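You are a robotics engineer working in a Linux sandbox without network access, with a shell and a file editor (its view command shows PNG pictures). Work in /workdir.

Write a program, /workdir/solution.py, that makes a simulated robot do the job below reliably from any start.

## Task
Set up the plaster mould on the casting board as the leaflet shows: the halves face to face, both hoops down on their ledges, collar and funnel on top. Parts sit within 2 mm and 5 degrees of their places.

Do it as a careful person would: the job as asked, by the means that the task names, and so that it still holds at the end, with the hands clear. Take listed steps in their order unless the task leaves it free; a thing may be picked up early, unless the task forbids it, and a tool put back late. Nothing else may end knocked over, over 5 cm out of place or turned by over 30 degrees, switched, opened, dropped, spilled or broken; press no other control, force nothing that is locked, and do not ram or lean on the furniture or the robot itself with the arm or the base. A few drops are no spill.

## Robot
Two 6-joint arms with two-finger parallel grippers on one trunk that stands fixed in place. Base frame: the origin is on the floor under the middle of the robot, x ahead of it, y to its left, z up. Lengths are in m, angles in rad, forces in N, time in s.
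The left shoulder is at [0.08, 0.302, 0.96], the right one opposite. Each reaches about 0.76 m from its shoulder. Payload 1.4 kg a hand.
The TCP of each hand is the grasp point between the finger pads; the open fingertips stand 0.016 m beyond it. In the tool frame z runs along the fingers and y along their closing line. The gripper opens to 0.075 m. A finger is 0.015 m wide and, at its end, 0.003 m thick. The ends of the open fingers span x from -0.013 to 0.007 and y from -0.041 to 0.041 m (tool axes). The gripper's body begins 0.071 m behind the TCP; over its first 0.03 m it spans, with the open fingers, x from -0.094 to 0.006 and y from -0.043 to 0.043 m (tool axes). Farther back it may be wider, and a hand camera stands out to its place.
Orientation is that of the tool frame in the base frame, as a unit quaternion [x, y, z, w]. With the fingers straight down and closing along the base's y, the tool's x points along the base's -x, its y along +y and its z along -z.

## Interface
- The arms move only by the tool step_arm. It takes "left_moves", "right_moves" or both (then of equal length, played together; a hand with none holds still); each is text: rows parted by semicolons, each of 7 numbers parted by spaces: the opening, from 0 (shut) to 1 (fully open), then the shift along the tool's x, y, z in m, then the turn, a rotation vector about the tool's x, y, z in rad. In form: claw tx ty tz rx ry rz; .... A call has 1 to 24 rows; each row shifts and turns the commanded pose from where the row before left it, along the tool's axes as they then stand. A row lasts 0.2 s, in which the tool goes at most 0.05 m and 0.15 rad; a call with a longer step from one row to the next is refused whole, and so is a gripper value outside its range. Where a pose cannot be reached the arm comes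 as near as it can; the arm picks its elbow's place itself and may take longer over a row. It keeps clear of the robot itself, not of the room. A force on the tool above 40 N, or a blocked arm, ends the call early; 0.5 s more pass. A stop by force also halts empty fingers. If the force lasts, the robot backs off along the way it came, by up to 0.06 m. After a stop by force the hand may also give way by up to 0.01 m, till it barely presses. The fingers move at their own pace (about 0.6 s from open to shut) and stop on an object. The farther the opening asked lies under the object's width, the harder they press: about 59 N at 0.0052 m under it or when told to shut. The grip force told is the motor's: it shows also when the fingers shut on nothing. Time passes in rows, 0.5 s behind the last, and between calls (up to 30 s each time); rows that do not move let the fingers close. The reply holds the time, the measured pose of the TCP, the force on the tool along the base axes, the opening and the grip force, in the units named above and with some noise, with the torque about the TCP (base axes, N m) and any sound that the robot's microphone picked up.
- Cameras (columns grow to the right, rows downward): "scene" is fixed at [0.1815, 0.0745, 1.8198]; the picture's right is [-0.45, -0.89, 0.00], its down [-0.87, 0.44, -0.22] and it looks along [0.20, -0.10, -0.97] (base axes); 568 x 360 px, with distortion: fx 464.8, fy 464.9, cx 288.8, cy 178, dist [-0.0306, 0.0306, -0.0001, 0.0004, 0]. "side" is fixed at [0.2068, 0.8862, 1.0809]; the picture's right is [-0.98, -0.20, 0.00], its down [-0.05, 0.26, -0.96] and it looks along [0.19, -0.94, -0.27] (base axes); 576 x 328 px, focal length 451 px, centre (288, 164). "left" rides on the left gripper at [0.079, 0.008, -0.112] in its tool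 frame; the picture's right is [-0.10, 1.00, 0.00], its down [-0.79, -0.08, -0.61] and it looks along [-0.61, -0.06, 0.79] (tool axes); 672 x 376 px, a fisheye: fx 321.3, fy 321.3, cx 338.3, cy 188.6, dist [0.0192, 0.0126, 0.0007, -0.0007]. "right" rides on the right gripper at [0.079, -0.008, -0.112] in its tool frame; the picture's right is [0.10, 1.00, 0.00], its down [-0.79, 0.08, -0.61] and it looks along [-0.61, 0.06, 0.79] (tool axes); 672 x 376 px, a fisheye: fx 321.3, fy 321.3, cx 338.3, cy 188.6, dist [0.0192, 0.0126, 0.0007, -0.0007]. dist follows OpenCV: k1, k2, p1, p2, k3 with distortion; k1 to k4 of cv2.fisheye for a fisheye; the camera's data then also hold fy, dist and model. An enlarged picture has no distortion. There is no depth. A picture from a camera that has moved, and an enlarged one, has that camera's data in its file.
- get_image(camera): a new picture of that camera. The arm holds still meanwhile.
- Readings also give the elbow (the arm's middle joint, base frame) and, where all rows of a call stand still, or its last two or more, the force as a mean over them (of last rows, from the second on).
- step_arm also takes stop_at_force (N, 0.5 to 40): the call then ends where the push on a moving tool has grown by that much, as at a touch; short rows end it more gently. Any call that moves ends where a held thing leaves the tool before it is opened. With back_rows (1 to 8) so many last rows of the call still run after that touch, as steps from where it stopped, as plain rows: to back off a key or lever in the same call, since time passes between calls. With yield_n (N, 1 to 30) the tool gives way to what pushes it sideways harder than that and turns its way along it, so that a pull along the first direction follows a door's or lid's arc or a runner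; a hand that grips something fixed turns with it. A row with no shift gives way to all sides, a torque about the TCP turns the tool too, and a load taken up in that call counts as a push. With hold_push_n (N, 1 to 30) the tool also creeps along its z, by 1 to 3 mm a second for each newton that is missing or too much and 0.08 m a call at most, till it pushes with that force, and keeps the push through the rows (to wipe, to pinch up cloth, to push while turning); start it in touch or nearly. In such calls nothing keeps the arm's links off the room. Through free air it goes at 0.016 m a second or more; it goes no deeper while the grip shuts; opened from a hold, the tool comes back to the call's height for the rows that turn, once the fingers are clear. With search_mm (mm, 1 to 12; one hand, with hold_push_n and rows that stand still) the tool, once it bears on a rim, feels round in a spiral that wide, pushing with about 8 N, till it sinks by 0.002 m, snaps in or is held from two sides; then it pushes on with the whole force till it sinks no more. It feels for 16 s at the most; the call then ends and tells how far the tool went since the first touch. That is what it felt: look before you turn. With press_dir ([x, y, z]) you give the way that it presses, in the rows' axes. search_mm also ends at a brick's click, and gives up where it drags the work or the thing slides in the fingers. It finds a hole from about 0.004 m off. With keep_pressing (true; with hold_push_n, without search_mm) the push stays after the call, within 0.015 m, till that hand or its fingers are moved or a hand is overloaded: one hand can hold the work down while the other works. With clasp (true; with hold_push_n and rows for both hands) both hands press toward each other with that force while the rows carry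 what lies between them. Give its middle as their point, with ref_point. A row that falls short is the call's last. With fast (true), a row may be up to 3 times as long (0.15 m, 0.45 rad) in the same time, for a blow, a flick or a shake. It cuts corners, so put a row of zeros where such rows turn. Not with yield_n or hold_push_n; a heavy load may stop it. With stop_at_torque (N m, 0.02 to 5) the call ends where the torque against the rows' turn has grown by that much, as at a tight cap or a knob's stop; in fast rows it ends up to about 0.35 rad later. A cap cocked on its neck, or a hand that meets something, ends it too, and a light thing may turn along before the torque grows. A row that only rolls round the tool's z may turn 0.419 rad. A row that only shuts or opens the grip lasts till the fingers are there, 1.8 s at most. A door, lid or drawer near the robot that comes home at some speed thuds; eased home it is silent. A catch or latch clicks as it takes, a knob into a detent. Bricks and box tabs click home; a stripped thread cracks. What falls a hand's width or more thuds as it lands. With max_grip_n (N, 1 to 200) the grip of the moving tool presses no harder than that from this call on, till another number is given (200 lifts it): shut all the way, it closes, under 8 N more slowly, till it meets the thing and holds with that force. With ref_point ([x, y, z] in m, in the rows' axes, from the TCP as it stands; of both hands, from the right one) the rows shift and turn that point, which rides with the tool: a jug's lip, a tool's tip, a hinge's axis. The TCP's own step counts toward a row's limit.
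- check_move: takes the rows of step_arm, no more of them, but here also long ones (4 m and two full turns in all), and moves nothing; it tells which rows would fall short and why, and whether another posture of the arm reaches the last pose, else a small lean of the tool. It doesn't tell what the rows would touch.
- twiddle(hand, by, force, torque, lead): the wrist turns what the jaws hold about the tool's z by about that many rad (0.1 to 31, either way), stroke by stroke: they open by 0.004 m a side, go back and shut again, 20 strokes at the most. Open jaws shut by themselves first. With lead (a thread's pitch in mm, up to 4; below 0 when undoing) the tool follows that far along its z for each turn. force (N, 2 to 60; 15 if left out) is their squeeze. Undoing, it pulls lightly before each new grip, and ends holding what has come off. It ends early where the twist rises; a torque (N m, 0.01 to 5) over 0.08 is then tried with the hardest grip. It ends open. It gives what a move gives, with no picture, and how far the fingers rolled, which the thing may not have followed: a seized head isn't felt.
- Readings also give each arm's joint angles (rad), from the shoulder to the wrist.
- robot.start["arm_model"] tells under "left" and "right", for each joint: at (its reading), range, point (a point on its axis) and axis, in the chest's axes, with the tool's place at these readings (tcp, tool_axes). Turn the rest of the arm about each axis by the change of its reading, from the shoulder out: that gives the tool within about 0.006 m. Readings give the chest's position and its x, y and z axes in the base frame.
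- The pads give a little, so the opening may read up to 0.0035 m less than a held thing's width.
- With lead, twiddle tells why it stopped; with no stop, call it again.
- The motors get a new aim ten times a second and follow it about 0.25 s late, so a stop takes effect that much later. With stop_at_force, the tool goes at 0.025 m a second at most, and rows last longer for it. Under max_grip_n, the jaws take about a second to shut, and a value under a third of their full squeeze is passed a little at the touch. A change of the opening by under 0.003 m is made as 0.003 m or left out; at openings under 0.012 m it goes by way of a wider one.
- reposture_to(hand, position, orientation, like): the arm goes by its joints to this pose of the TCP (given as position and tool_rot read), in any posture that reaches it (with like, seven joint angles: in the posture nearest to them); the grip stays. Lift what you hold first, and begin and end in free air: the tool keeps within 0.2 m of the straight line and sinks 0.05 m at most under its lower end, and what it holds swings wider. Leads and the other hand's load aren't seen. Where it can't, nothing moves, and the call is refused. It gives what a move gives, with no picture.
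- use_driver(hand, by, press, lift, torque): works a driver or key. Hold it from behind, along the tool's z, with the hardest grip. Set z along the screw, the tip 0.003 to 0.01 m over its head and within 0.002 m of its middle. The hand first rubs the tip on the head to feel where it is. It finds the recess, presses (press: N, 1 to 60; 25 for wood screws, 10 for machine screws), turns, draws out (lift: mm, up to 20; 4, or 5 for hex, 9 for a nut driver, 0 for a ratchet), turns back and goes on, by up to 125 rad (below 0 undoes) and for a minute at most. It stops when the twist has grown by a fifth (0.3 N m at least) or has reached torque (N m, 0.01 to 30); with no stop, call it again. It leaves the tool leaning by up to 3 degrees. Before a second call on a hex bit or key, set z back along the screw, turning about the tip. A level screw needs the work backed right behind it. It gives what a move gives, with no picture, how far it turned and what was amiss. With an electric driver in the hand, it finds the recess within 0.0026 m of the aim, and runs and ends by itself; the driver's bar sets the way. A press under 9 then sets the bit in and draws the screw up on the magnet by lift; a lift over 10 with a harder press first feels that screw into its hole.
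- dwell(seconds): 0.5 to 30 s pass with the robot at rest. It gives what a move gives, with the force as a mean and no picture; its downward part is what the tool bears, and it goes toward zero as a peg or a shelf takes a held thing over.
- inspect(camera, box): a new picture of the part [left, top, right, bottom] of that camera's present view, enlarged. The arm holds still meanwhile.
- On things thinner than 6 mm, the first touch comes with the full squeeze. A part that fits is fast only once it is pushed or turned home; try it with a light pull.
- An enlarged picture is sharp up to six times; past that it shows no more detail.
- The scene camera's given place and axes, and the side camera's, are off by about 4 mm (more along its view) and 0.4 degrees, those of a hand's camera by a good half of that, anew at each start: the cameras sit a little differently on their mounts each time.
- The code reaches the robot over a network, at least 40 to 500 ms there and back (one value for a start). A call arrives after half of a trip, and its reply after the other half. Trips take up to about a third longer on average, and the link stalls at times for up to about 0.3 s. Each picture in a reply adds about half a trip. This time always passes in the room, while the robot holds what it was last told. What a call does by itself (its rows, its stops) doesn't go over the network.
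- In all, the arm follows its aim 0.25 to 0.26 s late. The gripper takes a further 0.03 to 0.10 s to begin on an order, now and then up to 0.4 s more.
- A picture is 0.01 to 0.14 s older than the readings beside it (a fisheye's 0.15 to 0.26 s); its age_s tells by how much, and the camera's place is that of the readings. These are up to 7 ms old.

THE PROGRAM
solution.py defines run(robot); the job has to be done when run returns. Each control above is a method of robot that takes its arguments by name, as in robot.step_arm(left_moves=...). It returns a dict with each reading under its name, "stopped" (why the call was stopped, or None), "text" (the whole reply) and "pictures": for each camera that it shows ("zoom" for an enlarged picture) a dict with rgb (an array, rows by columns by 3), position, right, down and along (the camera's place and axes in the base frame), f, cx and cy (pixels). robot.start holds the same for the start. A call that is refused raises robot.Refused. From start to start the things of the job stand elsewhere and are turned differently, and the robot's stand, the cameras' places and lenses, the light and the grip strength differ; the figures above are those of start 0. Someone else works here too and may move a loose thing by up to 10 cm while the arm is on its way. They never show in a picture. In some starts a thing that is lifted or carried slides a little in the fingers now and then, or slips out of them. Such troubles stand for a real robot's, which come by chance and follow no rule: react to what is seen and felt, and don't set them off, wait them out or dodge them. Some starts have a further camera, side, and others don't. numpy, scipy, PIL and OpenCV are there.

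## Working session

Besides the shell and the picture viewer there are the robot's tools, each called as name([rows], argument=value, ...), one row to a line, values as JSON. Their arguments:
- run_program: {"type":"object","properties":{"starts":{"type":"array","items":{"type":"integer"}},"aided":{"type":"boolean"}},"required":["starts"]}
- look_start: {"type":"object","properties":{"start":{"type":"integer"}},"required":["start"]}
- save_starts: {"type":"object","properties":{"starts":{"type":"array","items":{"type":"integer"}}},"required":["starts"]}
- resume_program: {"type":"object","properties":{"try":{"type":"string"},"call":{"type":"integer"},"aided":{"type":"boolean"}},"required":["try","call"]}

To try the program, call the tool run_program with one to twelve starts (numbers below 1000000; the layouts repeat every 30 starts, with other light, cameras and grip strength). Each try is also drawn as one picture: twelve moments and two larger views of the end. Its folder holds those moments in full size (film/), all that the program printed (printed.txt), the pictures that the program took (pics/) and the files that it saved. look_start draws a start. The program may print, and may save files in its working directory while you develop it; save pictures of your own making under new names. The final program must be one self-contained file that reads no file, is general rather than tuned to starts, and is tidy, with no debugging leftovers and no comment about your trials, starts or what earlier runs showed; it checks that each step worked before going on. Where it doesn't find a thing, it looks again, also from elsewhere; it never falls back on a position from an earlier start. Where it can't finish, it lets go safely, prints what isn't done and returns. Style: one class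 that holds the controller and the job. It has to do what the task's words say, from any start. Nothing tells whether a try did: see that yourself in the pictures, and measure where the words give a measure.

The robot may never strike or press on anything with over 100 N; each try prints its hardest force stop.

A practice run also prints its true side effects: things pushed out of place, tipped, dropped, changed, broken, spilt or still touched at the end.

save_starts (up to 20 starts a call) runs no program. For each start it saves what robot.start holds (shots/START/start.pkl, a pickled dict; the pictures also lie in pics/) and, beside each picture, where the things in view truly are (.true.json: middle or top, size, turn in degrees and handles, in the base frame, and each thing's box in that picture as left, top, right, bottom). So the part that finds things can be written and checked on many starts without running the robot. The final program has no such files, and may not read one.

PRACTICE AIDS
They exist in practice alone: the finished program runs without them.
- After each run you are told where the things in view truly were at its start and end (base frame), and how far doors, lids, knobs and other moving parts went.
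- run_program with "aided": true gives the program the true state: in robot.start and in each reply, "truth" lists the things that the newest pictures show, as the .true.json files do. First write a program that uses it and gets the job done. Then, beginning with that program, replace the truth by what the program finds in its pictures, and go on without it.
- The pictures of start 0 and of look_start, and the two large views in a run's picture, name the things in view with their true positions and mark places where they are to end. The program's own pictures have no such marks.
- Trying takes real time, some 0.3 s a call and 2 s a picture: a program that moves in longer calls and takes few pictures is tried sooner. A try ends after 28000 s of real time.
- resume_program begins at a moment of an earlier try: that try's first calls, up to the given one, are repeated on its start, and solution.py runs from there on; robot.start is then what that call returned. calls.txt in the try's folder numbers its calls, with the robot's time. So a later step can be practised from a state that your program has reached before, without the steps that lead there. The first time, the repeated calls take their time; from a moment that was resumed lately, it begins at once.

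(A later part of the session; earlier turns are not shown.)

```bash
cd /workdir && cat src/h_sight.py
```

```text
    # ------------------------------------------------------------ the filter

    def put(self, thing, frame, spread):
        """Gives a part a pose and a fresh uncertainty, cut loose from the rest of the filter."""
        thing.pose = frame
        if thing.arm:
            thing.in_hand = inverse(self.tool(thing.arm)) @ frame
        self.covariance[thing.slot] = self.covariance[:, thing.slot] = 0
        self.covariance[thing.slot, thing.slot] = np.diag(spread ** 2)

    def loosen(self, things, spread):
        """Allows for these parts having moved as one."""
        motion = np.zeros((len(self.covariance), 6))
        for thing in things:
            arm = thing.in_hand[:3, 3] - PAD_DEPTH * UP if thing.arm else thing.pose[:3, 3] - things[0].pose[:3, 3]
            motion[thing.slot] = lever(arm) * spread
        self.covariance += motion @ motion.T

    def absorb(self, result):
        gain = self.covariance @ result.rates.T
        step = gain @ result.pull
        self.covariance -= gain @ result.firmness @ gain.T
        self.covariance = (self.covariance + self.covariance.T) / 2
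        for arm in self.arms:
            arm.model += step[arm.slot]
        for thing in self.things:
            if thing.arm:
                thing.in_hand = nudged(thing.in_hand, step[thing.slot])
                thing.pose = self.tool(thing.arm) @ thing.in_hand
            elif thing.pose is not None:
                thing.pose = nudged(thing.pose, step[thing.slot])

    def stack(self):
        return [self.board] + [thing for thing in self.things if thing.mounted]

    def lost(self):
        return [thing for thing in self.things if thing.pose is None and not thing.mounted and thing is not self.holder]

    def lose(self, thing):
        """Gives up a part's pose; what is mounted on the board keeps its place on it."""
        for rider in self.stack()[1:] if thing is self.board and thing.pose is not None else []:
            rider.on_board, rider.pose = inverse(thing.pose) @ rider.pose, None
        thing.pose, thing.mounted, thing.placed = None, False, False

    # ------------------------------------------------------------ measuring with the hands' cameras

    def picture(self, camera, region):
        return make_view(self.robot.inspect(camera=camera, box=[int(edge) for edge in region])["pictures"]["zoom"])

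    def eye(self, arm):
        return self.tool(arm) @ nudged(arm.mount, arm.model[MOUNT])

    def scenery(self):
        return [self.table] + [self.easel] * bool(self.easel)

    def match(self, view, arm, subjects):
        """Fits some parts, or else the fingers, in a hand camera's picture, with the filter's uncertainty as the prior."""
        tool, tool_rates = self.tool(arm), self.tool_rates(arm)
        view.pose = self.eye(arm)
        eye_rates = lever(view.pose[:3, 3] - tool[:3, 3]) @ tool_rates
        eye_rates[:, arm.slot][:, MOUNT] = in_parent(tool)
        bodies, rates, free = [Record(shape=hand_shape(arm.width, not subjects), pose=tool)], [eye_rates, tool_rates], [0]
        for thing in subjects + [t for t in self.things if t.pose is not None and not among(t, subjects)]:
            traced = len(bodies) <= len(subjects)
            if traced or thing.arm is arm:
                free.append(len(bodies))
                rates.append(lever(thing.pose[:3, 3] - tool[:3, 3]) @ tool_rates * (thing.arm is arm))
                rates[-1][:, thing.slot] = in_parent(tool) if thing.arm is arm else np.eye(6)
            bodies.append(Record(shape=thing.shape if traced else untraced(thing.shape), pose=thing.pose))
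        rates = np.concatenate(rates)
        prior = rates @ self.covariance @ rates.T + np.diag(np.r_[np.zeros(6), np.tile(PICTURE_NOISE, len(free))] ** 2)
        radius = min(3 * pixel_spread(view, bodies[:len(subjects) + 1], prior), 130)
        radii = (15, 9, 5, 3) if radius > 45 else (9, 5, 3)
        result = fit(view, bodies + self.scenery(), free, prior, radii, coarse=int(radius) * (radius > 9))
        result.rates = rates
        return result

    def measure(self, view, arm, subjects):
        """Feeds the filter with those of the parts that show where they should; notes on each how well it showed."""
        while subjects:
            result = self.match(view, arm, subjects)
            for thing, count, support in zip(subjects, result.counts[1:], result.supports[1:]):
                thing.count, thing.support = count, support * (count >= 15)
            shown = [thing for thing in subjects if thing.count >= 15]
            if not shown:
                return
            worst = min(shown, key=lambda thing: thing.support)
            if worst.support >= SEEN:
                return self.absorb(result)
            subjects = [thing for thing in shown if thing is not worst]

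    def likeliest(self, view, arm, thing, guesses, spread):
        """That guess at a part's pose which suits the picture best, and its merit."""
        before, covariance, merits = thing.pose, self.covariance.copy(), []
        for guess in guesses:
            self.put(thing, guess, spread)
            merits.append(self.match(view, arm, [thing]).merits[1])
        self.put(thing, before, spread)
        self.covariance = covariance
        return guesses[np.argmax(merits)], max(merits)

    def reconsider(self, view, arm, thing, guesses, spread):
        """Where a part shows poorly, takes a guess at its pose instead if that suits the picture clearly better."""
        tracked = self.match(view, arm, [thing])
        if tracked.supports[1] >= 0.75:
            return False
        guess, merit = self.likeliest(view, arm, thing, guesses, spread)
        if merit <= max(tracked.merits[1], 10) + 8 + 0.15 * tracked.counts[1]:
            return False
        self.put(thing, guess, spread)
        return True

    def measure_load(self, view, arm):
        """Measures the held part, and seeks it more widely if it may have slid in the fingers."""
        thing, spread = arm.thing, in_pads(5 * MM, 4 * DEG) + in_air(0.7 * MM, DEG) + in_air(0.005, 0.25) * arm.grip.twist
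        self.loosen([thing], in_pads(0.5 * MM, 0.4 * DEG) + in_air(0.002, 0.05) * arm.grip.twist)
        pads = self.tool(arm) @ pose(PAD_DEPTH * UP)
        guesses = pads @ pose(axes=turn(1, np.array([0, -10, 10, -20, 20]) * DEG)) @ inverse(pads) @ thing.pose
        self.reconsider(view, arm, thing, guesses, spread)
        self.measure(view, arm, [thing])

    def measure_standing(self, view, arm):
        """Measures what stands in view; where none of it shows as expected, the arm is doubted first."""
        things = self.standing()
        for thing in things:
            self.loosen([thing], on_table(0.1 * MM, 0.08 * DEG))
        self.measure(view, arm, things)
        if sum(thing.count >= 30 for thing in things) > 1 and all(thing.support < SEEN for thing in things):
            passing = np.arange(arm.slot.start, arm.slot.stop)[PASSING]
            self.covariance[passing, passing] += (0.8 * DEG) ** 2
            self.measure(view, arm, things)

    def look(self, arm):
        """Takes a picture with a hand's camera and measures the hand, what it holds and what stands in view."""
        self.come_to_rest(arm)
        view = self.picture(arm.hand, HAND_VIEW)
        if arm.mount is None:
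            arm.mount = inverse(forward(arm.hand, arm.read)) @ view.pose
        if arm.thing:
            self.measure_load(view, arm)
        elif self.covariance.diagonal()[arm.slot][MOUNT].max() > (0.5 * MM) ** 2:
            result = self.match(view, arm, [])
            if result.supports[0] > 0.55:
                self.absorb(result)
        self.measure_standing(view, arm)
        view.pose = self.eye(arm)
        return view

    def absent(self, subject):
        """A part that should have shown in the last look but didn't. The stack moves as a whole or loses what is on top."""
        stack = self.stack()
        shows = any(thing.support >= SEEN for thing in stack)
        if not (shows if subject is self.board else subject.support >= SEEN):
            return subject
        firm = [thing for thing in stack if thing.kind != stack[-1].kind] if shows else stack[1:]
        suspects = (thing for thing in self.standing() if thing.count >= 60 and thing.alarms < 2 and not among(thing, firm))
        return next((thing for thing in suspects if thing.support < 0.25), None)

    def sight(self, arm, subject):
        """Looks, and makes sure that a part, and whatever else is in view, is where it is thought to be."""
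        view = self.look(arm)
        if arm.thing and arm.thing.support < SEEN and arm.thing.count >= 15:
            arm.thing.relayed = True
            raise RuntimeError(f"the {arm.thing.kind} doesn't show in the fingers as it should")
        if subject.kind == "half" and subject.support < 0.75 and not subject.mounted and tilt(subject.pose) < 10 * DEG:
            turned = subject.pose @ pose(axes=turn(2, np.array([90, 180, 270]) * DEG))
            if self.reconsider(view, arm, subject, turned, on_table(3 * MM, 4 * DEG)):
                self.measure(view, arm, [subject])
                raise RuntimeError("the half faces another way than it seemed")
        if gone := self.absent(subject):
            gone.alarms += 1
            self.lose(gone)
            self.search(view, arm)
            raise RuntimeError(f"the {gone.kind} isn't where it was")

    # ------------------------------------------------------------ finding things

    def located(self):
        return [thing for thing in self.things if thing.pose is not None and thing is not self.holder]

    def groups_of(self, thing):
        """For each way in which a part that is sought may rest, the bodies that go with it, in its frame on the table."""
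        riders = [Record(shape=rider.shape, pose=rider.on_board, thing=rider) for rider in self.stack()[1:] if thing is self.board]
        rests = KIT[thing.kind].rests[:None if thing.kind in self.fallen else 1]
        return [[Record(shape=thing.shape, pose=rest, thing=thing)] + riders for rest in rests]

    def leeway(self, thing):
        """How far off the level a part may lie: one that has fallen may have landed partly on something else."""
        return np.array([0, 0, 3 * MM, 4 * DEG, 4 * DEG, 0]) * (thing.kind in self.fallen)

    def fit_group(self, view, group, frame, others):
        """Fits bodies that keep their places within one frame, which lies roughly as given on the table."""
        bodies = [Record(shape=body.shape, pose=frame @ body.pose) for body in group]
        spread = on_table(6 * MM, 8 * DEG) + self.leeway(group[0].thing)
        motion = np.concatenate([np.zeros((6, 6))] + [lever(b.pose[:3, 3] - frame[:3, 3]) * spread for b in bodies])
        noise = np.r_[0, 0, 0.006 * (view.pose[2, 3] - TABLE), np.zeros(3), np.tile(PICTURE_NOISE, len(group))]
        results = [fit(view, bodies + others, list(range(len(bodies))), motion @ motion.T + np.diag(noise ** 2), (12, 7, 4, 3), coarse)
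                   for coarse in (0, 28)]
        result = max(results, key=lambda r: r.supports[0])
        fitted = Record(**{**vars(view), "pose": result.eye})
        middle = carry(result.poses[0], group[0].shape.middle[None])[0]
        found = shifted(result.poses[0], on_level(view, [project(fitted, middle)[0]], middle[2])[0] - middle) @ inverse(group[0].pose)
        return Record(frame=found if tilt(found) > 5 * DEG else levelled(found, TABLE), group=group,
                      support=result.supports[0], count=result.counts[0], quality=result.supports[0] + 0.4 * result.creases[0],
                      whole=within(view, project(fitted, carry(result.poses[0], group[0].shape.corners))[0]).all())

    def adopt(self, group, frame, doubt):
        for body in group:
            self.put(body.thing, frame @ body.pose, on_table(0.4 * MM, 0.3 * DEG))
        thing = group[0].thing
        thing.rest = group[0].pose
        self.loosen([body.thing for body in group], on_table(doubt, 1.5 * DEG) + self.leeway(thing))
        self.note_holder(thing)

    def note_holder(self, thing):
        """The holder looks like the table; it shows where it is by the funnel that stands in it."""
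        if thing.kind == "funnel" and not thing.mounted and tilt(thing.pose) < 20 * DEG:
            self.holder.pose = levelled(thing.pose, TABLE)

    def search(self, view, arm=None):
        """Looks all over a picture for the parts that are lost. A hand's camera needn't show the last of them whole."""
        labels, doubt = paint_labels(view), 3 * MM + (self.doubt(arm) if arm else 0)
        in_the_way = [Record(shape=hand_shape(arm.width, False), pose=self.tool(arm))] if arm else []
        for paints, needed in SEARCH_ORDER:
            while sought := {thing.kind: thing for thing in self.lost() if KIT[thing.kind].paint == paints[0]}:
                known = self.scenery()[1:] + self.located() + in_the_way
                hidden = silhouette(view, known, 2) | ~silhouette(view, [self.table])
                mask = np.isin(labels, [PAINTS.index(paint) for paint in paints]) & ~hidden
                evidence, guesses = np.where(hidden, 0.4, mask).astype(np.float32), []
                groups = [group for thing in sought.values() for group in self.groups_of(thing)]
                for patch in blobs(cv2.morphologyEx(mask.astype(np.uint8), cv2.MORPH_CLOSE, np.ones((5, 5))), 400)[:3]:
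                    for group in groups:
                        yaws = yaws_of(group[0].thing.kind, group[0].pose, 7.5 * DEG)
                        found = likely_poses(view, evidence, patch, group, group[0].shape.solids[0].paint, yaws)
                        guesses += [(score, frame, group) for score, frame in peaks(found)]
                guesses = sorted((guess for guess in guesses if guess[0] > 0.4), key=lambda guess: -guess[0])
                fits = [self.fit_group(view, group, frame, known + [self.table]) for _, frame, group in guesses[:max(10, 3 * len(groups))]]
                best = max((f for f in fits if f.support > needed and f.count > 30), key=lambda f: f.quality, default=None)
                if not best or len(in_the_way) > 6:
                    break
                if best.whole or arm and len(self.lost()) == 1:
                    self.adopt(best.group, best.frame, doubt)
                else:
                    in_the_way += [Record(shape=body.shape, pose=best.frame @ body.pose) for body in best.group]

    def search_scene(self):
        """Finds everything anew through the scene camera: an overview, then close-ups."""
        whole = self.robot.start["pictures"]["scene"]
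        extent = np.array(whole["rgb"].shape[1::-1])
        overview = self.picture("scene", [0, 0, *extent])
        labels = paint_labels(overview)
        self.table, self.easel = find_table(overview, labels), find_easel(overview, labels)
        if self.table is None:
            raise RuntimeError("the table isn't in view")

        def patches(known, margin):
            found = strange_patches(overview, labels, self.table, self.scenery()[1:] + known, margin)
            found = [(np.linalg.norm(on_level(overview, p)[:, :2] - WORK_MIDDLE, axis=1).min(), p) for p in found]
            return [patch for distance, patch in sorted(found, key=lambda pair: pair[0]) if distance < 0.55]

        for thing in self.located():
            if not thing.arm and not thing.mounted:
                self.lose(thing)
        for patch in patches([], 4):
            if self.lost() and (~silhouette(overview, self.located(), 4)[patch[:, 1], patch[:, 0]]).sum() >= 45:
                corners = (np.array([patch.min(0), patch.max(0)]) - overview.centre) * whole["f"] / overview.f + [whole["cx"], whole["cy"]]
                half = np.maximum(np.ptp(corners, axis=0) / 2 + 14, 31)
                self.search(self.picture("scene", np.clip([corners.mean(0) - half, corners.mean(0) + half], 0, extent).ravel()))
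        self.clutter = [slab("unknown", on_level(overview, patch), 0, CLUTTER_HEIGHT) for patch in patches(self.standing(), 10)]

    def survey(self):
        """Finds the parts with the arms out of the way; what the scene camera misses is sought with the hands' cameras."""
        for arm in self.arms:
            self.park(arm)
        self.search_scene()
        self.surveyed = True
        for arm in self.arms:
            for lookout in LOOKOUTS:
                if self.lost() and not arm.thing:
                    self.travel(arm, lookout)
                    self.search(self.look(arm), arm)
            self.park(arm)
        self.fallen |= {thing.kind for thing in self.lost() if thing is not self.board}

    def look_round(self, place):
        """Takes each free hand in turn, the nearer first, to where its camera has a place in full view."""
        lean, yaw = np.mgrid[0:41:10, 0:360:20].reshape(2, -1) * DEG
        axes = turn(2, yaw) @ turn(1, -lean) @ DOWNWARD
        tools = pose(place - VIEWING * axes[:, :, 2], axes)
        room = clearance(carry(tools, hand_points(FULL_OPENING)), HAND.radii, self.surroundings() + [TRUNK, TABLE_LEVEL])
        for arm in sorted(self.arms, key=lambda arm: size(self.tool(arm)[:3, 3] - place)):
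            costs = np.where(room > 20 * MM + 2 * self.doubt(arm), self.reach_costs(arm, tools, 0 * UP), np.inf)
            if not arm.thing and np.isfinite(costs.min()):
                self.park(self.other(arm))
                self.travel(arm, self.joints_for(arm, tools[costs.argmin()]))
                yield arm

    def shows_on_mould(self, arm, thing, seat, released):
        """Seeks a part at its seat or where it was let go, then caught askew above its seat."""
        self.put(thing, seat, in_air(MM, DEG))
        view = self.look(arm)
        caught = np.concatenate([shifted(seat, share * KIT[thing.kind].entry * UP) @ ASKEW for share in (0.5, 1.2)])
        for guesses, spread, needed in (([seat, released], in_air(1.2 * MM, 1.2 * DEG), SEEN), (caught, in_air(4 * MM, 5 * DEG), 0.7)):
            self.put(thing, self.likeliest(view, arm, thing, guesses, spread)[0], spread)
            self.measure(view, arm, [thing])
            if thing.count < 40 or thing.support >= needed and thing.pose[2, 3] > seat[2, 3] - 4 * MM:
                return thing.count >= 40
        return False
```

```bash
cd /workdir && cat src/i_plan.py src/j_job.py
```

```text
    # ------------------------------------------------------------ planning

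    def placed(self, kind):
        return [thing.pose for thing in self.things if thing.placed and thing.kind == kind]

    def seats(self, kind):
        """The free poses in which a part may sit on what is set up so far, drawn halfway to the board's middle."""
        if kind == "foot":
            support = self.board.pose
        elif kind in ("half", "funnel"):
            support, = self.placed("foot" if kind == "half" else "collar")
        else:
            first, second = self.placed("half")
            support = nudged(first, gap(first, second @ pose(axes=turn(2, np.pi))) / 2)
        support = shifted(support, (self.board.pose - support)[:3, 3] * [0.5, 0.5, 0])
        seats = support @ pose(axes=turn(2, ROUND if kind == "funnel" else (0, np.pi))) @ pose(KIT[kind].seat)
        return np.array([seat for seat in seats if all(size(gap(seat, taken)[:3]) > 20 * MM for taken in self.placed(kind))])

    def grip_costs(self, arm, thing):
        """What each grip on a part costs in itself; more where this arm has failed with one like it."""
        grips = KIT[thing.kind].grips
        apart = [np.linalg.norm((grips.holding - holding)[:, :3] * [0.04, 0.04, 0.04, 1], axis=(1, 2))
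                 for hand, holding in thing.failures if hand == arm.hand]
        return grips.cost + sum(2 * np.exp(-(distances / 0.025) ** 2) for distances in apart)

    def reach_costs(self, arm, tools, lift=HOVER * UP):
        """How awkward it is to hold the tool at these poses and above them; infinite where it can't be done."""
        low, high = self.joints_for(arm, tools), self.joints_for(arm, shifted(tools, lift))
        margin = np.minimum(self.margin(arm, low), self.margin(arm, high)) - min(2 * self.doubt(arm), 0.03)
        lean, stretch = np.arctan2(-tools[..., 2, 0], -tools[..., 2, 2]), 1 / np.maximum(np.sin(low[..., 2] - 0.24), 0.1) ** 2 - 1
        costs = (0.07 / np.maximum(margin, 0.03)) ** 2 + ((lean - 10 * DEG) / (30 * DEG)) ** 2 + 0.4 * stretch
        return np.where(margin > (0.0 if arm.thing else 0.03), costs, np.inf)

    def with_crowding(self, costs, arm, thing, tools, grips, lift=HOVER * UP, beside=(), most=400):
        """Adds to the lowest costs (a column a grip) that of the crowding round the hand on its way down to these poses."""
        chosen = np.unravel_index(np.argsort(costs, axis=None)[:min(np.isfinite(costs).sum(), most)], costs.shape)
        out, grips, bodies = np.full(costs.shape, np.inf), some(grips, chosen[-1]), self.surroundings(thing) + [TRUNK]
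        if len(chosen[0]):
            sweep = pose(np.linspace(0, np.broadcast_to(lift, (*costs.shape, 3))[chosen], 4, axis=1)) @ tools[chosen][:, None]
            opened, shut = (carry(sweep, hand_points(width)[:, None]) for width in (grips.opening, grips.width))
            near = [body for body in bodies if among(body, self.stack() + [self.holder])] + list(beside) + [TABLE_LEVEL]
            tight = np.minimum(*(clearance(points, HAND.radii, near, 5 * MM).min(1) for points in (opened, shut)))
            loose = clearance(opened, HAND.radii, [body for body in bodies if not among(body, near)], 25 * MM).min(1)
            crowding = (8 * MM / np.maximum(loose, 2 * MM)) ** 2 + (1.5 * MM / np.maximum(tight, MM)) ** 2
            slack = 1.5 * MM * bool(arm.thing)
            out[chosen] = np.where((tight > 1.5 * MM - slack) & (loose > 3 * MM - slack), costs[chosen] + crowding, np.inf)
        return out

    def hold_costs(self, arm, thing, tools, grips, extra, lift=HOVER * UP, **options):
        return self.with_crowding(extra + self.reach_costs(arm, tools, lift), arm, thing, tools, grips, lift, **options)

    def seat_costs(self, arm, thing, grips, extra):
        """For each seat of a part and each grip, the cost of setting it there.

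        A first half must leave room for the second, and had better not stand between the second and the camera.
        """
        kit, seats = KIT[thing.kind], self.seats(thing.kind)

        def costs_at(seats, arm, grips, extra, second, **options):
            lifts, hidden = seats[..., None, :3, :3] @ way_in(kit.rise, second), second * (grips.holding[:, 0, 0] < -0.3)
            extra = np.where(grips.twist > 0, np.inf, extra + 2 * hidden)
            return self.hold_costs(arm, thing, seats[..., None, :, :] @ grips.holding, grips, extra, lifts, **options)

        costs = costs_at(seats, arm, grips, extra, bool(self.placed(thing.kind)))
        for i, seat in enumerate(seats if thing.kind == "half" and len(seats) == 2 else ()):
            first = [Record(shape=thing.shape, pose=seat)]
            costs[i] += min(30, *(costs_at(seats[1 - i], a, kit.grips, kit.grips.cost, True, beside=first, most=100).min() for a in self.arms))
        return costs

    def free_spots(self, thing, rest):
        """Poses on the table with room all round for a part that rests in this way."""
        places = np.mgrid[0.2:0.6:0.025, -0.45:0.55:0.025, TABLE:TABLE + 1].reshape(3, -1).T
        on_top = clearance((places[:, None] + circle(0, 0, 0.06, -0.01, 8))[..., None, :], 0, [self.table]).max(1) < 0
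        spots = pose(places[on_top, None], turn(2, yaws_of(thing.kind, rest, 15 * DEG))).reshape(-1, 4, 4) @ rest
        outline = thing.shape.points[carry(rest, thing.shape.points)[:, 2] < 22 * MM][::12]
        return spots[clearance(carry(spots, outline), 0, self.surroundings(thing)) > 22 * MM]

    def takes(self, thing):
        """For each arm, the grips on a part and what it costs to take it with each."""
        grips = KIT[thing.kind].grips
        return [(arm, grips, self.hold_costs(arm, thing, thing.pose @ grips.taking, grips, self.grip_costs(arm, thing))) for arm in self.arms]

    def best_spots(self, thing, spots, stages):
        """Plans for a few of these spots at which some way of each stage (arm, grips, tool poses, costs) can be done."""
        def rough(arm, held, frames, costs):
            usable = np.argsort(costs)[:min(np.isfinite(costs).sum(), 1000)]
            hand = carry(spots[0] @ frames[usable], hand_points(held.opening[usable]))
            usable = usable[(hand[..., 2] - HAND.radii).min(-1) > TABLE]
            usable = usable[::len(usable) // 40 + 1]
            return (self.reach_costs(arm, spots[:, None] @ frames[usable]) + costs[usable]).min(1, initial=np.inf)

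        def exact(spot, ways):
            options = [(arm, held, self.hold_costs(arm, thing, spot @ frames, held, costs, most=100)) for arm, held, frames, costs in ways]
            arm, held, costs = min(options, key=lambda option: option[2].min())
            return Record(arm=arm, thing=thing, grip=some(held, costs.argmin()), cost=costs.min(), spot=spot)

        way = 4 * np.linalg.norm(spots[:, :3, 3] - thing.pose[:3, 3], axis=1) + 3 * (1 - spots[:, 2, 2])
        totals = way + sum(np.min([rough(*option) for option in ways], axis=0) for ways in stages)
        plans = []
        for i in np.argsort(totals)[:min(np.isfinite(totals).sum(), 300):3]:
            legs = [exact(spots[i], ways) for ways in stages]
            legs[0].cost = RELAY_COST + way[i] + sum(leg.cost for leg in legs)
            plans += legs[:int(np.isfinite(legs[0].cost))]
            if len(plans) == 5:
                break
        return plans

    def plan_relay(self, thing, takes, onward=True):
        """A place on the table to leave a part, if so wanted such that it can go on to its seat.

        It is left upright or as it last lay; the funnel can only lie. takes lists the ways to get it there: an arm,
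        grips and what each grip has cost so far.
        """
        grips, rests, plans = KIT[thing.kind].grips, KIT[thing.kind].rests, []
        stages = [[(arm, held, held.holding, costs) for arm, held, costs in takes]]
        if onward:
            stages.append([(arm, grips, grips.taking, self.seat_costs(arm, thing, grips, self.grip_costs(arm, thing)).min(0))
                           for arm in self.arms])
        for rest in rests[1:] if thing.kind == "funnel" else rests[:1] + [thing.rest] * bool(tilt(thing.rest)):
            spots = self.free_spots(thing, rest)
            plans += self.best_spots(thing, spots, stages) if len(spots) else []
        return min(plans, key=lambda plan: plan.cost, default=None)

    def with_halves(self):
        """The job as it will stand with both halves on the foot."""
        later = copy(self)
        later.things = self.things + [Record(kind="half", shape=SHAPES["half"], pose=seat, arm=None, mounted=True, placed=True)
                                      for seat in self.seats("half")]
        return later

    def plan_clearing(self):
        """While the halves aren't on yet, a way to move a flat part to which they would bar the way."""
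        if self.placed("foot") and not self.placed("half"):
            for thing in (thing for thing in self.standing() if thing.kind in AFTER_HALVES):
                now, later = (min(costs.min() for _, _, costs in job.takes(thing)) for job in (self, self.with_halves()))
                if later > now + RELAY_COST and (plan := self.with_halves().plan_relay(thing, self.takes(thing))):
                    return plan
        return None

    def plan_pick(self, kind):
        """Which part of a kind to take, with which arm and how: straight to its seat if possible, else by way of the table."""
        grips, plans = KIT[kind].grips, []
        things = [t for t in self.things if t.kind == kind and not t.placed and t.pose is not None]
        things = [t for t in things if t.mounted] or things
        for thing, arm in product(things, self.arms):
            tools = thing.pose @ grips.taking
            costs = self.seat_costs(arm, thing, grips, self.grip_costs(arm, thing) + self.reach_costs(arm, tools)).min(0)
            costs = self.with_crowding(costs, arm, thing, tools, grips)
            plans.append(Record(arm=arm, thing=thing, grip=some(grips, costs.argmin()), cost=costs.min(), spot=None))
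        for thing in things if min(plan.cost for plan in plans) > 1.5 * RELAY_COST else ():
            plans += filter(None, [self.plan_relay(thing, self.takes(thing))])
        best = min(plans, key=lambda plan: plan.cost)
        if not np.isfinite(best.cost):
            raise RuntimeError(f"no arm can bring the {kind} to its seat")
        return best

    # ------------------------------------------------------------ the job

    def approach(self, arm, target, subject):
        """Goes to a pose that depends on what is seen, by way of a look from farther back while the arm is little known."""
        centres, radii = self.spheres(arm)
        for _ in range(3):
            goal = hover = self.joints_for(arm, target())
            needed, bodies = min(2.5 * self.doubt(arm), 60 * MM), self.obstacles(arm)
            for back in (0.03, 0.06, 0.09, 0.12):
                if needed < 8 * MM or clearance(carry(self.tool(arm, hover), centres), radii, bodies, 0.1) > needed:
                    break
                hover = displaced(arm.hand, goal, -back * forward(arm.hand, goal)[:3, 2])
            if self.margin(arm, goal) < 0:
                raise RuntimeError(f"the {arm.hand} arm can't reach the {subject.kind}")
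            self.travel(arm, hover)
            self.sight(arm, subject)
            if hover is goal:
                break

    def lower(self, arm, above, start, end, free=True):
        """Goes down in short steps, each aimed anew; False if something holds the tool up."""
        for height in np.linspace(start, end, int((start - end) / (7 * MM)) + 2)[1:]:
            self.glide(arm, above(height), 3.5 * MM, free)
            if self.offset(arm, above(height))[2] < -(11 if free else 6) * MM:
                return False
        return True

    def pick(self, arm, thing, grip):
        self.park(self.other(arm))
        arm.opening, arm.target, arm.grip = grip.opening, thing, grip
        lift = max(KIT[thing.kind].rise * thing.mounted, 32 * MM + KIT[thing.kind].rest)

        def above(height):
            return shifted(thing.pose @ grip.taking, height * UP)

        self.approach(arm, lambda: above(HOVER), thing)
        self.settle(arm, above(HOVER), 5 * MM, 1)
        self.glide(arm, above(24 * MM))
        self.sight(arm, thing)
        self.settle(arm, above(24 * MM), 2.5 * MM, 2)
        self.lower(arm, above, 24 * MM, MM / 2)
        self.sight(arm, thing)
        self.settle(arm, above(MM / 2), 1.2 * MM, free=False)
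        if self.miss(arm, above(0)) > 4 * MM:
            raise RuntimeError(f"the fingers didn't get down round the {thing.kind}")
        self.work_jaws(arm, 0.0)
        if not self.holds(arm):
            self.lose(thing)
            raise RuntimeError(f"the fingers didn't close on the {thing.kind}")
        self.note_holder(thing)
        thing.arm, thing.mounted, arm.thing = arm, False, thing
        in_hand = between_pads(inverse(self.tool(arm)) @ thing.pose, grip.holding)
        self.put(thing, self.tool(arm) @ in_hand, in_pads(MM, DEG) + in_air(0.5 * MM, 0.8 * DEG) + in_air(0.005, 0.25) * grip.twist)
        self.rise(arm, lift, 6 * MM)
        self.look(arm)

    def let_go(self, arm, rise):
        """Opens the fingers and draws the hand up, clear of the part."""
        thing = arm.thing
        thing.arm = arm.thing = None
        self.put(thing, thing.pose, in_air(1.5 * MM, 1.5 * DEG))
        self.work_jaws(arm, arm.grip.opening)
        self.rise(arm, rise)

    def set_down(self, arm, spot):
        thing, ready = arm.thing, 4 * MM

        def above(height):
            return shifted(spot, height * UP) @ inverse(thing.in_hand)

        self.travel(arm, self.joints_for(arm, above(30 * MM)))
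        self.look(arm)
        self.lower(arm, above, 30 * MM, ready)
        self.settle(arm, above(ready), 1.5 * MM)
        if not self.lower(arm, above, ready, -2.5 * MM, free=False) and self.offset(arm, above(0))[2] < -5 * MM:
            raise RuntimeError(f"the {thing.kind} couldn't be set down")
        self.let_go(arm, HOVER)
        thing.relayed = False
        if tilt(spot) > DEG:
            self.fallen.add(thing.kind)
        else:
            thing.rest = np.eye(4)
        self.put(thing, shifted(spot, (thing.pose - spot)[:3, 3] * [1, 1, 0]), on_table(2 * MM, 3 * DEG) + self.leeway(thing) / 3)
        self.sight(arm, thing)

    def check_seat(self, thing, arms=()):
        """Looks whether a part on the stack has gone home: from where these arms are, then from elsewhere till it shows."""
        def nearest_seat():
            return min(self.seats(thing.kind), key=lambda seat: size(gap(seat, thing.pose) * MISS_WEIGHTS))

        seat, released = nearest_seat(), thing.pose
        self.loosen(self.stack(), on_table(0.7 * MM, 0.5 * DEG))
        viewers = chain(arms, self.look_round(carry(seat, thing.shape.middle[None])[0]))
        if not any(self.shows_on_mould(arm, thing, seat, released) for arm in viewers):
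            self.lose(thing)
            raise RuntimeError(f"the {thing.kind} doesn't show on the mould")
        seat = nearest_seat()
        off = gap(np.eye(4), inverse(seat) @ thing.pose)
        if size(off[:2]) > min(1.4 + 0.3 * thing.alarms, 2) * MM or abs(off[2]) > 1.8 * MM or size(off[3:5]) > 3 * DEG:
            thing.alarms += 1
            raise RuntimeError(f"the {thing.kind} didn't go home")
        self.put(thing, levelled(thing.pose, seat[2, 3]), on_table(0.3 * MM, 0.3 * DEG))
        thing.placed = True

    def seek_on_mould(self, thing):
        """A part that isn't on the table may lie on the stack."""
        for seat in () if thing is self.board else self.seats(thing.kind)[:1 + (thing.kind == "half")]:
            thing.pose, thing.mounted = seat, True
            if self.attempt(self.check_seat, thing) or thing.pose is not None:
                return
        raise RuntimeError(f"the {thing.kind} can't be found")

    def place(self, arm, index):
        """Lines the held part up over a seat, lowers it home and lets go; a second half comes in from the side."""
        thing, kit = arm.thing, KIT[arm.thing.kind]
        second, ready = bool(self.placed(thing.kind)), kit.entry + 4 * MM

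        def above(height):
            return self.seats(thing.kind)[index] @ pose(way_in(height, second)) @ inverse(thing.in_hand)

        def line_up(height, within, looks):
            for _ in range(looks):
                self.sight(arm, self.board)
                if not within < self.miss(arm, above(height)) < 5 * MM + height / 2:
                    break
                self.settle(arm, above(height), 0.7 * within)

        self.approach(arm, lambda: above(kit.rise), self.board)
        self.settle(arm, above(kit.rise), 2 * MM, 2)
        self.lower(arm, above, kit.rise, ready)
        line_up(ready, MM, 3)
        if self.miss(arm, above(ready)) > 4 * MM:
            raise RuntimeError(f"the {thing.kind} couldn't be lined up")
        down = self.lower(arm, above, ready, 1.5 * MM, False)
        self.loosen(self.stack(), on_table(0.7 * MM, 0.5 * DEG))
        if down:
            line_up(1.5 * MM, 0.8 * MM, 2)
        off = self.offset(arm, above(0))
        if size(off[:2]) > 2.5 * MM or off[2] < -4.5 * MM or size(off[3:5]) > 4 * DEG:
            raise RuntimeError(f"the {thing.kind} caught on its way down")
        thing.mounted = True
        self.let_go(arm, max(kit.rise, 35 * MM))
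        self.check_seat(thing, [arm])

    def deliver(self, arm, due):
        """Takes the held part to its seat, or else to a place on the table from which it can be taken anew."""
        thing = arm.thing
        grip = some(Record(**{**vars(arm.grip), "holding": inverse(thing.in_hand)}), None)
        failed = sum(holding is arm.grip.holding for _, holding in thing.failures)
        if thing.kind == due and not thing.relayed and failed < 3:
            costs = self.seat_costs(arm, thing, grip, 0.0)[:, 0]
            if np.isfinite(costs.min()):
                return self.place(arm, int(costs.argmin()))
        takes, plan = [(arm, grip, np.zeros(1))], None
        if thing.kind == due:
            plan = self.plan_relay(thing, takes)
        elif thing.kind in AFTER_HALVES and due == "half":
            plan = self.with_halves().plan_relay(thing, takes)
        plan = plan or self.plan_relay(thing, takes, onward=False)
        if not plan:
            raise RuntimeError(f"there is no room to set the {thing.kind} down")
        self.set_down(arm, plan.spot)

    def undone(self):
        return [kind for i, kind in enumerate(STEPS) if len(self.placed(kind)) <= STEPS[:i].count(kind)]

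    def advance(self):
        """Does the next thing that is due."""
        if not self.surveyed or self.lost():
            self.survey()
        due = self.undone()[0]
        missing = [thing for thing in self.lost() if thing.kind in ("board", due)]
        for arm in self.arms:
            if arm.thing:
                return self.deliver(arm, None if missing else due)
        if missing:
            return self.seek_on_mould(missing[0])
        plan = self.plan_clearing() or self.plan_pick(due)
        plan.thing.relayed = plan.spot is not None
        self.pick(plan.arm, plan.thing, plan.grip)

    def draw_back(self):
        """Frees each hand from wherever a step broke off, and looks how what it still holds now sits in it."""
        for arm in self.arms:
            thing = arm.thing
            if thing and not self.holds(arm):
                thing.arm = arm.thing = None
                self.fallen.add(thing.kind)
                self.lose(thing)
            if arm.target and not arm.parked:
                arm.target.failures.append((arm.hand, arm.grip.holding))
                if not arm.thing:
                    self.work_jaws(arm, arm.grip.opening)
                self.rise(arm, np.clip(TABLE + 0.2 - self.tool(arm)[2, 3], 5 * MM, 60 * MM))
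            if arm.thing and not arm.parked:
                self.loosen([arm.thing], in_pads(3 * MM, 4 * DEG))
                self.look(arm)

    def abandon(self, arm):
        """Lowers the held part on the spot until something bears it, and lets go."""
        start, drop = self.tool(arm), carry(arm.thing.pose, arm.thing.shape.corners)[:, 2].min() - TABLE
        self.attempt(self.lower, arm, lambda height: shifted(start, (height - drop) * UP), drop, -2 * MM, False)
        self.let_go(arm, HOVER)

    def attempt(self, step, *arguments):
        try:
            step(*arguments)
        except (RuntimeError, ValueError, self.robot.Refused) as trouble:
            print(f"Trouble: {trouble}.")
            return False
        return True

    def run(self):
        setbacks = 0
        for _ in range(MOST_MOVES):
            if not self.undone() or setbacks > MOST_SETBACKS:
                break
            if not self.attempt(self.advance):
                setbacks += 1 + 2 * bool(self.lost())
                self.attempt(self.draw_back)
        for arm in self.arms:
            for _ in range(3):
                if arm.thing and not self.attempt(self.deliver, arm, None):
                    self.attempt(self.draw_back)
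            if arm.thing:
                self.attempt(self.abandon, arm)
            self.attempt(self.park, arm)
        print("Not set up: " + ", ".join(self.undone()) + "." if self.undone() else "The mould is set up.")


def run(robot):
    MouldJob(robot).run()
```

```bash
cd /workdir && cat src/z_debug.py; cat t_plan.py; cat ed.py lg.sh sm.sh; cat replay.py; ls runs | tail -30
```

```text
import pickle, time, traceback
np.set_printoptions(suppress=True, linewidth=200, precision=2)
UN = np.array([MM] * 3 + [DEG] * 3)
SAVE = True
LOG = open('log.txt', 'w')


class Debug(MouldJob):
    shots = 0
    lags = []
    drawn = []

    def say(self, *a):
        print(f"[{self.reply['t']:6.1f}]", *a, flush=True, file=LOG)

    def come_to_rest(self, arm):
        t, T = self.reply['t'], self.tool(arm)
        super().come_to_rest(arm)
        if size(gap(T, self.tool(arm))[:3]) > 0.5 * MM:
            self.say("  CREPT", gap(T, self.tool(arm)) / UN, "j3 %.2f" % arm.read[2])

    def picture(self, camera, region):
        self.drawn = []
        self.shots += 1
        v = super().picture(camera, region)
        self.state = SAVE and camera != "scene" and pickle.dumps(dict(arm=camera, arms=self.arms, things=self.things, covariance=self.covariance, table=self.table, easel=self.easel, clutter=self.clutter))
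        return v

    def play(self, arm, aims):
        try:
            super().play(arm, aims)
        finally:
            for l in self.reply["text"].split("\n"):
                if not l.startswith(("t:", "left_", "right_", "chest", "left joints allow", "right joints allow", "stops so far")) and l.strip():
                    self.say("   >>", l[:200])

    def drive(self, arm, path, free=True):
        before, dr, start = arm.read.copy(), arm.drag.copy(), self.joints(arm)
        super().drive(arm, path, free)
        self.lags.append(dict(hand=arm.hand, before=before, start=start, path=np.array(path), aim=arm.aim.copy(), read=arm.read.copy(), drag=dr,
                              free=free, held=arm.thing and arm.thing.kind, now=self.joints(arm), t=self.reply['t']))

    def settle(self, arm, goal, *a, **k):
        n, m = len(self.lags), self.miss(arm, goal)
        super().settle(arm, goal, *a, **k)
        self.say(f"  settle {m/MM:.1f} -> {self.miss(arm, goal)/MM:.1f} in {len(self.lags)-n}", self.offset(arm, goal) / UN)

    def lower(self, arm, above, start, end, free=True):
        n, glide, log = len(self.lags), self.glide, []

        def spy(arm, goal, *a):
            glide(arm, goal, *a)
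            log.append("(%.1f %.1f %.1f)" % tuple(self.offset(arm, goal)[:3] / MM))
        self.glide = spy
        try:
            r = super().lower(arm, above, start, end, free)
        finally:
            del self.glide
            self.say(f"  lower {start/MM:.0f}->{end/MM:.0f}", " ".join(log), (self.offset(arm, above(end)) / UN)[3:], "j3 %.2f" % arm.read[2])
        return r

    def match(self, view, arm, subjects):
        r = super().match(view, arm, subjects)
        r.held = bool(subjects) and subjects[0].arm is not None
        return r

    def absorb(self, r):
        self.drawn.append(r.edges)
        super().absorb(r)

    def dump(self, v, arm, tag=""):
        im = np.ascontiguousarray(v.rgb[:, :, ::-1].astype(np.uint8))
        for e in self.drawn:
            for u, ok, o in zip(e.pixels, e.found, e.outline):
                cv2.circle(im, tuple(np.round(u * 8).astype(int)), 9, ((0, 200, 0) if o else (255, 120, 0)) if ok else ((0, 0, 255) if o else (255, 0, 255)), -1, cv2.LINE_AA, 3)
        cv2.imwrite(f"o{self.shots:03d}{tag}.jpg", im)

    def look(self, arm):
        t0, c0 = self.tool(arm), time.time()
        h0 = arm.thing and arm.thing.in_hand
        v = self.last_view = super().look(arm)
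        self.say(f"  look#{self.shots} {time.time()-c0:.1f}s tool", gap(t0, self.tool(arm)) / UN, f"doubt {self.doubt(arm)/MM:.1f}",
                 " ".join(f"{t.kind}{'*' * bool(t.arm)}:{t.count}/{t.support:.2f}" for t in self.things if t.pose is not None and t.count >= 15),
                 *(["slid", gap(h0, arm.thing.in_hand) / UN] if arm.thing else []))
        self.dump(v, arm)
        if SAVE:
            import zlib
            open(f"s{self.shots:03d}.pkz", "wb").write(zlib.compress(self.state, 1))
        return v

    def likeliest(self, view, arm, thing, guesses, spread):
        g, m = super().likeliest(view, arm, thing, guesses, spread)
        self.say(f"  likeliest {thing.kind} merit {m} guess", [i for i, x in enumerate(guesses) if np.array_equal(x, g)])
        return g, m

    def survey(self):
        super().survey()
        self.say("SURVEY", self.shots, "easel", self.easel and (self.easel.pose[:2, 3].round(3), round(heading(self.easel.pose) / DEG)), "clutter", [c.shape.middle[:2].round(2).tolist() for c in self.clutter])
        self.say("   ", "; ".join(f"{t.kind} " + ("LOST" if t.pose is None else f"{t.pose[0,3]:.3f} {t.pose[1,3]:.3f} {heading(t.pose)/DEG:.0f}") for t in self.things))

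    def adopt(self, group, frame, doubt):
        if self.surveyed:
            self.say("  adopt", group[0].thing.kind, frame[:2, 3].round(3).tolist(), round(heading(frame) / DEG), "tilt", round(tilt(frame) / DEG), "rest", group[0].pose[2, :3].round(1))
        super().adopt(group, frame, doubt)

    def plan_pick(self, kind):
        t = time.time()
        p = super().plan_pick(kind)
        T = p.thing.pose @ p.grip.taking
        self.say(f"PLAN {p.thing.kind} {p.arm.hand} cost {p.cost:.1f} lean {np.arcsin(-T[2,0])/DEG:.0f} width {p.grip.width/MM:.0f} grip", p.grip.taking[:3, 3] / MM, "spot", None if p.spot is None else (p.spot[:2, 3], round(heading(p.spot) / DEG)), f"{time.time()-t:.1f}s")
        return p

    def plan_clearing(self):
        p = super().plan_clearing()
        if p:
            self.say('PLAN CLEAR', p.thing.kind, p.arm.hand, p.cost, p.spot[:2, 3])
        return p

    def pick(self, arm, thing, grip):
        super().pick(arm, thing, grip)
        self.say(f" picked width {arm.width/MM:.1f} force {self.reply[arm.hand + '_grip_force']} in-hand off", gap(inverse(grip.holding), thing.in_hand) / UN)

    def place(self, arm, index):
        self.say(" PLACE", arm.thing.kind, index)
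        super().place(arm, index)

    def set_down(self, arm, spot):
        self.say(" SET DOWN", arm.thing.kind, spot[:2, 3].round(3).tolist(), round(heading(spot) / DEG))
        super().set_down(arm, spot)

    def check_seat(self, thing, arms=()):
        seat = min(self.seats(thing.kind), key=lambda seat: size(gap(seat, thing.pose) * MISS_WEIGHTS))
        self.say("  released at", gap(np.eye(4), inverse(seat) @ thing.pose) / UN)
        try:
            super().check_seat(thing, arms)
        finally:
            if thing.pose is not None:
                self.say(f"  seat check {thing.count}/{thing.support:.2f}", gap(np.eye(4), inverse(seat) @ thing.pose) / UN)
                self.dump(self.last_view, None, "i")
        self.say(" SEATED", thing.kind)

    def attempt(self, step, *arguments):
        def spy(*a):
            try:
                step(*a)
            except Exception as e:
                self.say("TROUBLE", e, "" if isinstance(e, RuntimeError) else traceback.format_exc())
                raise
        ok = super().attempt(spy, *arguments)
        if not ok:
            self.say("  ^^^ widths", [a.width for a in self.arms], "tool", [self.tool(a)[:3, 3].round(3).tolist() for a in self.arms])
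        return ok


def run(robot):
    job = Debug(robot)
    try:
        job.run()
    except Exception:
        print(traceback.format_exc())
    for arm in job.arms:
        job.say(arm.hand, "offsets", arm.model[OFFSETS] / DEG, "base", arm.model[BASE] / UN, "mount", arm.model[MOUNT] / UN, "drag", arm.drag)
    pickle.dump(job.lags, open("lags.pkl", "wb"))
import sys,pickle,time,numpy as np
from solution import *
L=pickle.load(open('layouts.pkl','rb'))
KIND={'casting board':'board','plaster mould foot':'foot','plaster mould half':'half','blue mould hoop':'blue','red mould hoop':'red','plaster mould collar':'collar','yellow funnel':'funnel','funnel holder':'holder'}
def undist(p):
    K=np.array([[p['f'],0,p['cx']-.5],[0,p['fy'],p['cy']-.5],[0,0,1]])
    q=dict(p);q.update(rgb=cv2.undistort(p['rgb'],K,np.array(p['dist'])));return q
def make(s):
    st=pickle.load(open(f'shots/{s}/start.pkl','rb'));job=MouldJob(Record(start=st))
    v=make_view(undist(st['pictures']['scene']));lab=paint_labels(v);job.table=find_table(v,lab);job.easel=find_easel(v,lab)
    for t in L[s]:
        if 'leaflet' in t['name']: job.easel=Record(shape=SHAPES['easel'],pose=pose([*t['centre'][:2],TABLE],turn(2,t['yaw']*DEG))@pose([0,-.0965,0]))
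        if t['name'] in KIND:
            th=next(x for x in job.things if x.kind==KIND[t['name']] and x.pose is None);th.pose=pose([*t['centre'][:2],t['foot_top_z'][0]],turn(2,t['yaw']*DEG))
    for a in job.arms: a.read=a.aim=PARKED.copy()
    job.covariance*=0.02
    return job
def play(job,log=None):
    out=[]
    for kind in STEPS:
        while c:=job.plan_clearing():
            out.append(f'CLEAR {c.thing.kind} {c.arm.hand[0]}{c.cost:.0f} {c.spot[:2,3].round(3).tolist()}');c.thing.pose=c.spot
            if len(out)>9: break
        for k in range(3):
            try: p=job.plan_pick(kind)
            except RuntimeError as e:
                th=next(x for x in job.things if x.kind==kind and not x.placed);g=KIT[kind].grips
                tk=[round(job.hold_costs(a,th,th.pose@g.taking,g,g.cost).min(),1) for a in job.arms];gv=[round(job.seat_costs(a,th,g,g.cost).min(),1) for a in job.arms]
                out.append(f'**{kind} FAIL take{list(map(float,tk))} give{list(map(float,gv))}**');p=Record(thing=th,spot=None);i=0;break
            odd='' if p.grip.cost<4 else 'w' if p.grip.width<.01 else 'x' if p.grip.width<.043 else 's%d'%(size(gap(p.grip.taking,p.grip.holding)[3:])/DEG+.5) if p.grip.cost>=8 else ''
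            out.append(f"{kind[:3]}{'>' if p.spot is not None else ' '}{p.arm.hand[0].upper()}{p.cost:.0f}/{np.arcsin(-p.grip.holding[2,0])/DEG:.0f}{odd}")
            if p.spot is None: i=job.seat_costs(p.arm,p.thing,some(p.grip,None),0.)[:,0].argmin();break
            p.thing.pose=p.spot
        p.thing.pose=job.seats(kind)[i];p.thing.placed=p.thing.mounted=True
    return ' '.join(out)
if __name__=='__main__':
  for s in map(int,sys.argv[1:]):
    job=make(s);t0=time.time()
    print(s,play(job),f'{time.time()-t0:.0f}s',flush=True)
def sub(p,*pairs):
    p='/workdir/src/'+p if '/' not in p else p
    s=open(p).read()
    for a,b in pairs:
        assert a in s,(p,a)
        s=s.replace(a,b)
    open(p,'w').write(s)
def between(p,a,b,new):
    p='/workdir/src/'+p if '/' not in p else p
    s=open(p).read();i=s.index(a);j=s.index(b,i) if b else len(s)
    open(p,'w').write(s[:i]+new+s[j:])
#!/bin/bash
# lg.sh run pattern nth before after
f=runs/$1/log.txt; n=$(grep -n -E "$2" $f | sed -n "${3:-1}p" | cut -d: -f1); a=$((n-${4:-10})); [ $a -lt 1 ] && a=1
sed -n "$a,$((n+${5:-3}))p" $f | sed -E 's/ +/ /g; s/\[ /[/g; s/ \]/]/g' | cut -c1-${W:-210}
#!/bin/bash
# summary of troubles for runs matching a prefix
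for r in runs/$1*; do [ -f $r/log.txt ] && { s=$(grep -h "TROUBLE" $r/log.txt | sed 's/.*TROUBLE //' | cut -c1-60 | sort | uniq -c | sed 's/^ *//' | tr '\n' ';'); echo "$r $(tail -1 $r/printed.txt) $s"; }; done
import sys,pickle,json,glob,time,re,zlib
from solution import *
np.set_printoptions(suppress=True,linewidth=200,precision=2)
UN=np.array([MM]*3+[DEG]*3)
START=pickle.load(open('/workdir/shots/0/start.pkl','rb'))
def pic(f):
    j=json.load(open(f));j['rgb']=cv2.imread(f[:-4]+'png')[:,:,::-1];return j
class Replay(MouldJob):
    def __init__(self,run,n):
        super().__init__(Record(start=START))
        d='/workdir/runs/'+run
        s=pickle.loads(zlib.decompress(open(f'{d}/s{n:03d}.pkz','rb').read()))
        fresh=self.things
        self.arms,self.things,self.covariance,self.table,self.easel,self.clutter=(s[k] for k in ('arms','things','covariance','table','easel','clutter'))
        for t,f in zip(self.things,fresh):
            t.shape=SHAPES[t.kind]
            for k,v in vars(f).items(): vars(t).setdefault(k,v)
        self.board,self.holder=self.things[:2];self.arm=[a for a in self.arms if a.hand==s['arm']][0]
        self.view=make_view(pic(sorted(glob.glob(d+'/pics/*_zoom.json'))[n-1]));self.drawn=[];self.surveyed=True
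    def picture(self,camera,region): return self.view
    def come_to_rest(self,arm): pass
    def absorb(self,r):
        self.drawn.append(r.edges);super().absorb(r)
    def predicted(self,name):
        v=self.view;v.pose=self.eye(self.arm)
        b=[Record(shape=t.shape,pose=t.pose) for t in self.things if t.pose is not None];n=len(b)
        e=expected_edges(v,b+[Record(shape=hand_shape(self.arm.width,False),pose=self.tool(self.arm))]+self.scenery(),range(n))
        e.found=np.ones(len(e.pixels),bool);self.dump(name,[e])
    def dump(self,name,edges=None):
        im=np.ascontiguousarray(self.view.rgb[:,:,::-1].astype(np.uint8))
        for e in edges or self.drawn:
            for u,ok,o in zip(e.pixels,e.found,e.outline):
                cv2.circle(im,tuple(np.round(u*8).astype(int)),11,((0,200,0) if o else (255,120,0)) if ok else ((0,0,255) if o else (255,0,255)),-1,cv2.LINE_AA,3)
        cv2.imwrite(name,im)
    def report(self,t0,h0):
        a=self.arm
        return ' '.join(['tool',str(gap(t0,self.tool(a))/UN)]+[f"{t.kind}{'*'*bool(t.arm)}:{t.count}/{t.support:.2f}" for t in self.things if t.pose is not None and t.count>=15]+(['slid',str(gap(h0,a.thing.in_hand)/UN)] if a.thing else []))
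    def again(self):
        a=self.arm;t0,h0=self.tool(a),a.thing and a.thing.in_hand
        self.look(a);return self.report(t0,h0)
if __name__=='__main__':
    for n in sys.argv[2:]:
        j=Replay(sys.argv[1],int(n))
        if j.arm.mount is not None: j.predicted(f'/tmp/p{n}.png')
        print(n,j.again());j.dump(f'/tmp/f{n}.png')
024_start30
024_start31
024_start33
024_start34
024_start35
024_start37
025_start63
026_start56
026_start57
026_start58
026_start65
026_start67
026_start68
027_start69
028_start56
028_start58
029_start70
030_start71
030_start72
030_start73
030_start74
030_start75
030_start77
030_start78
030_start79
030_start80
030_start81
030_start82
030_start83
031_start73
```

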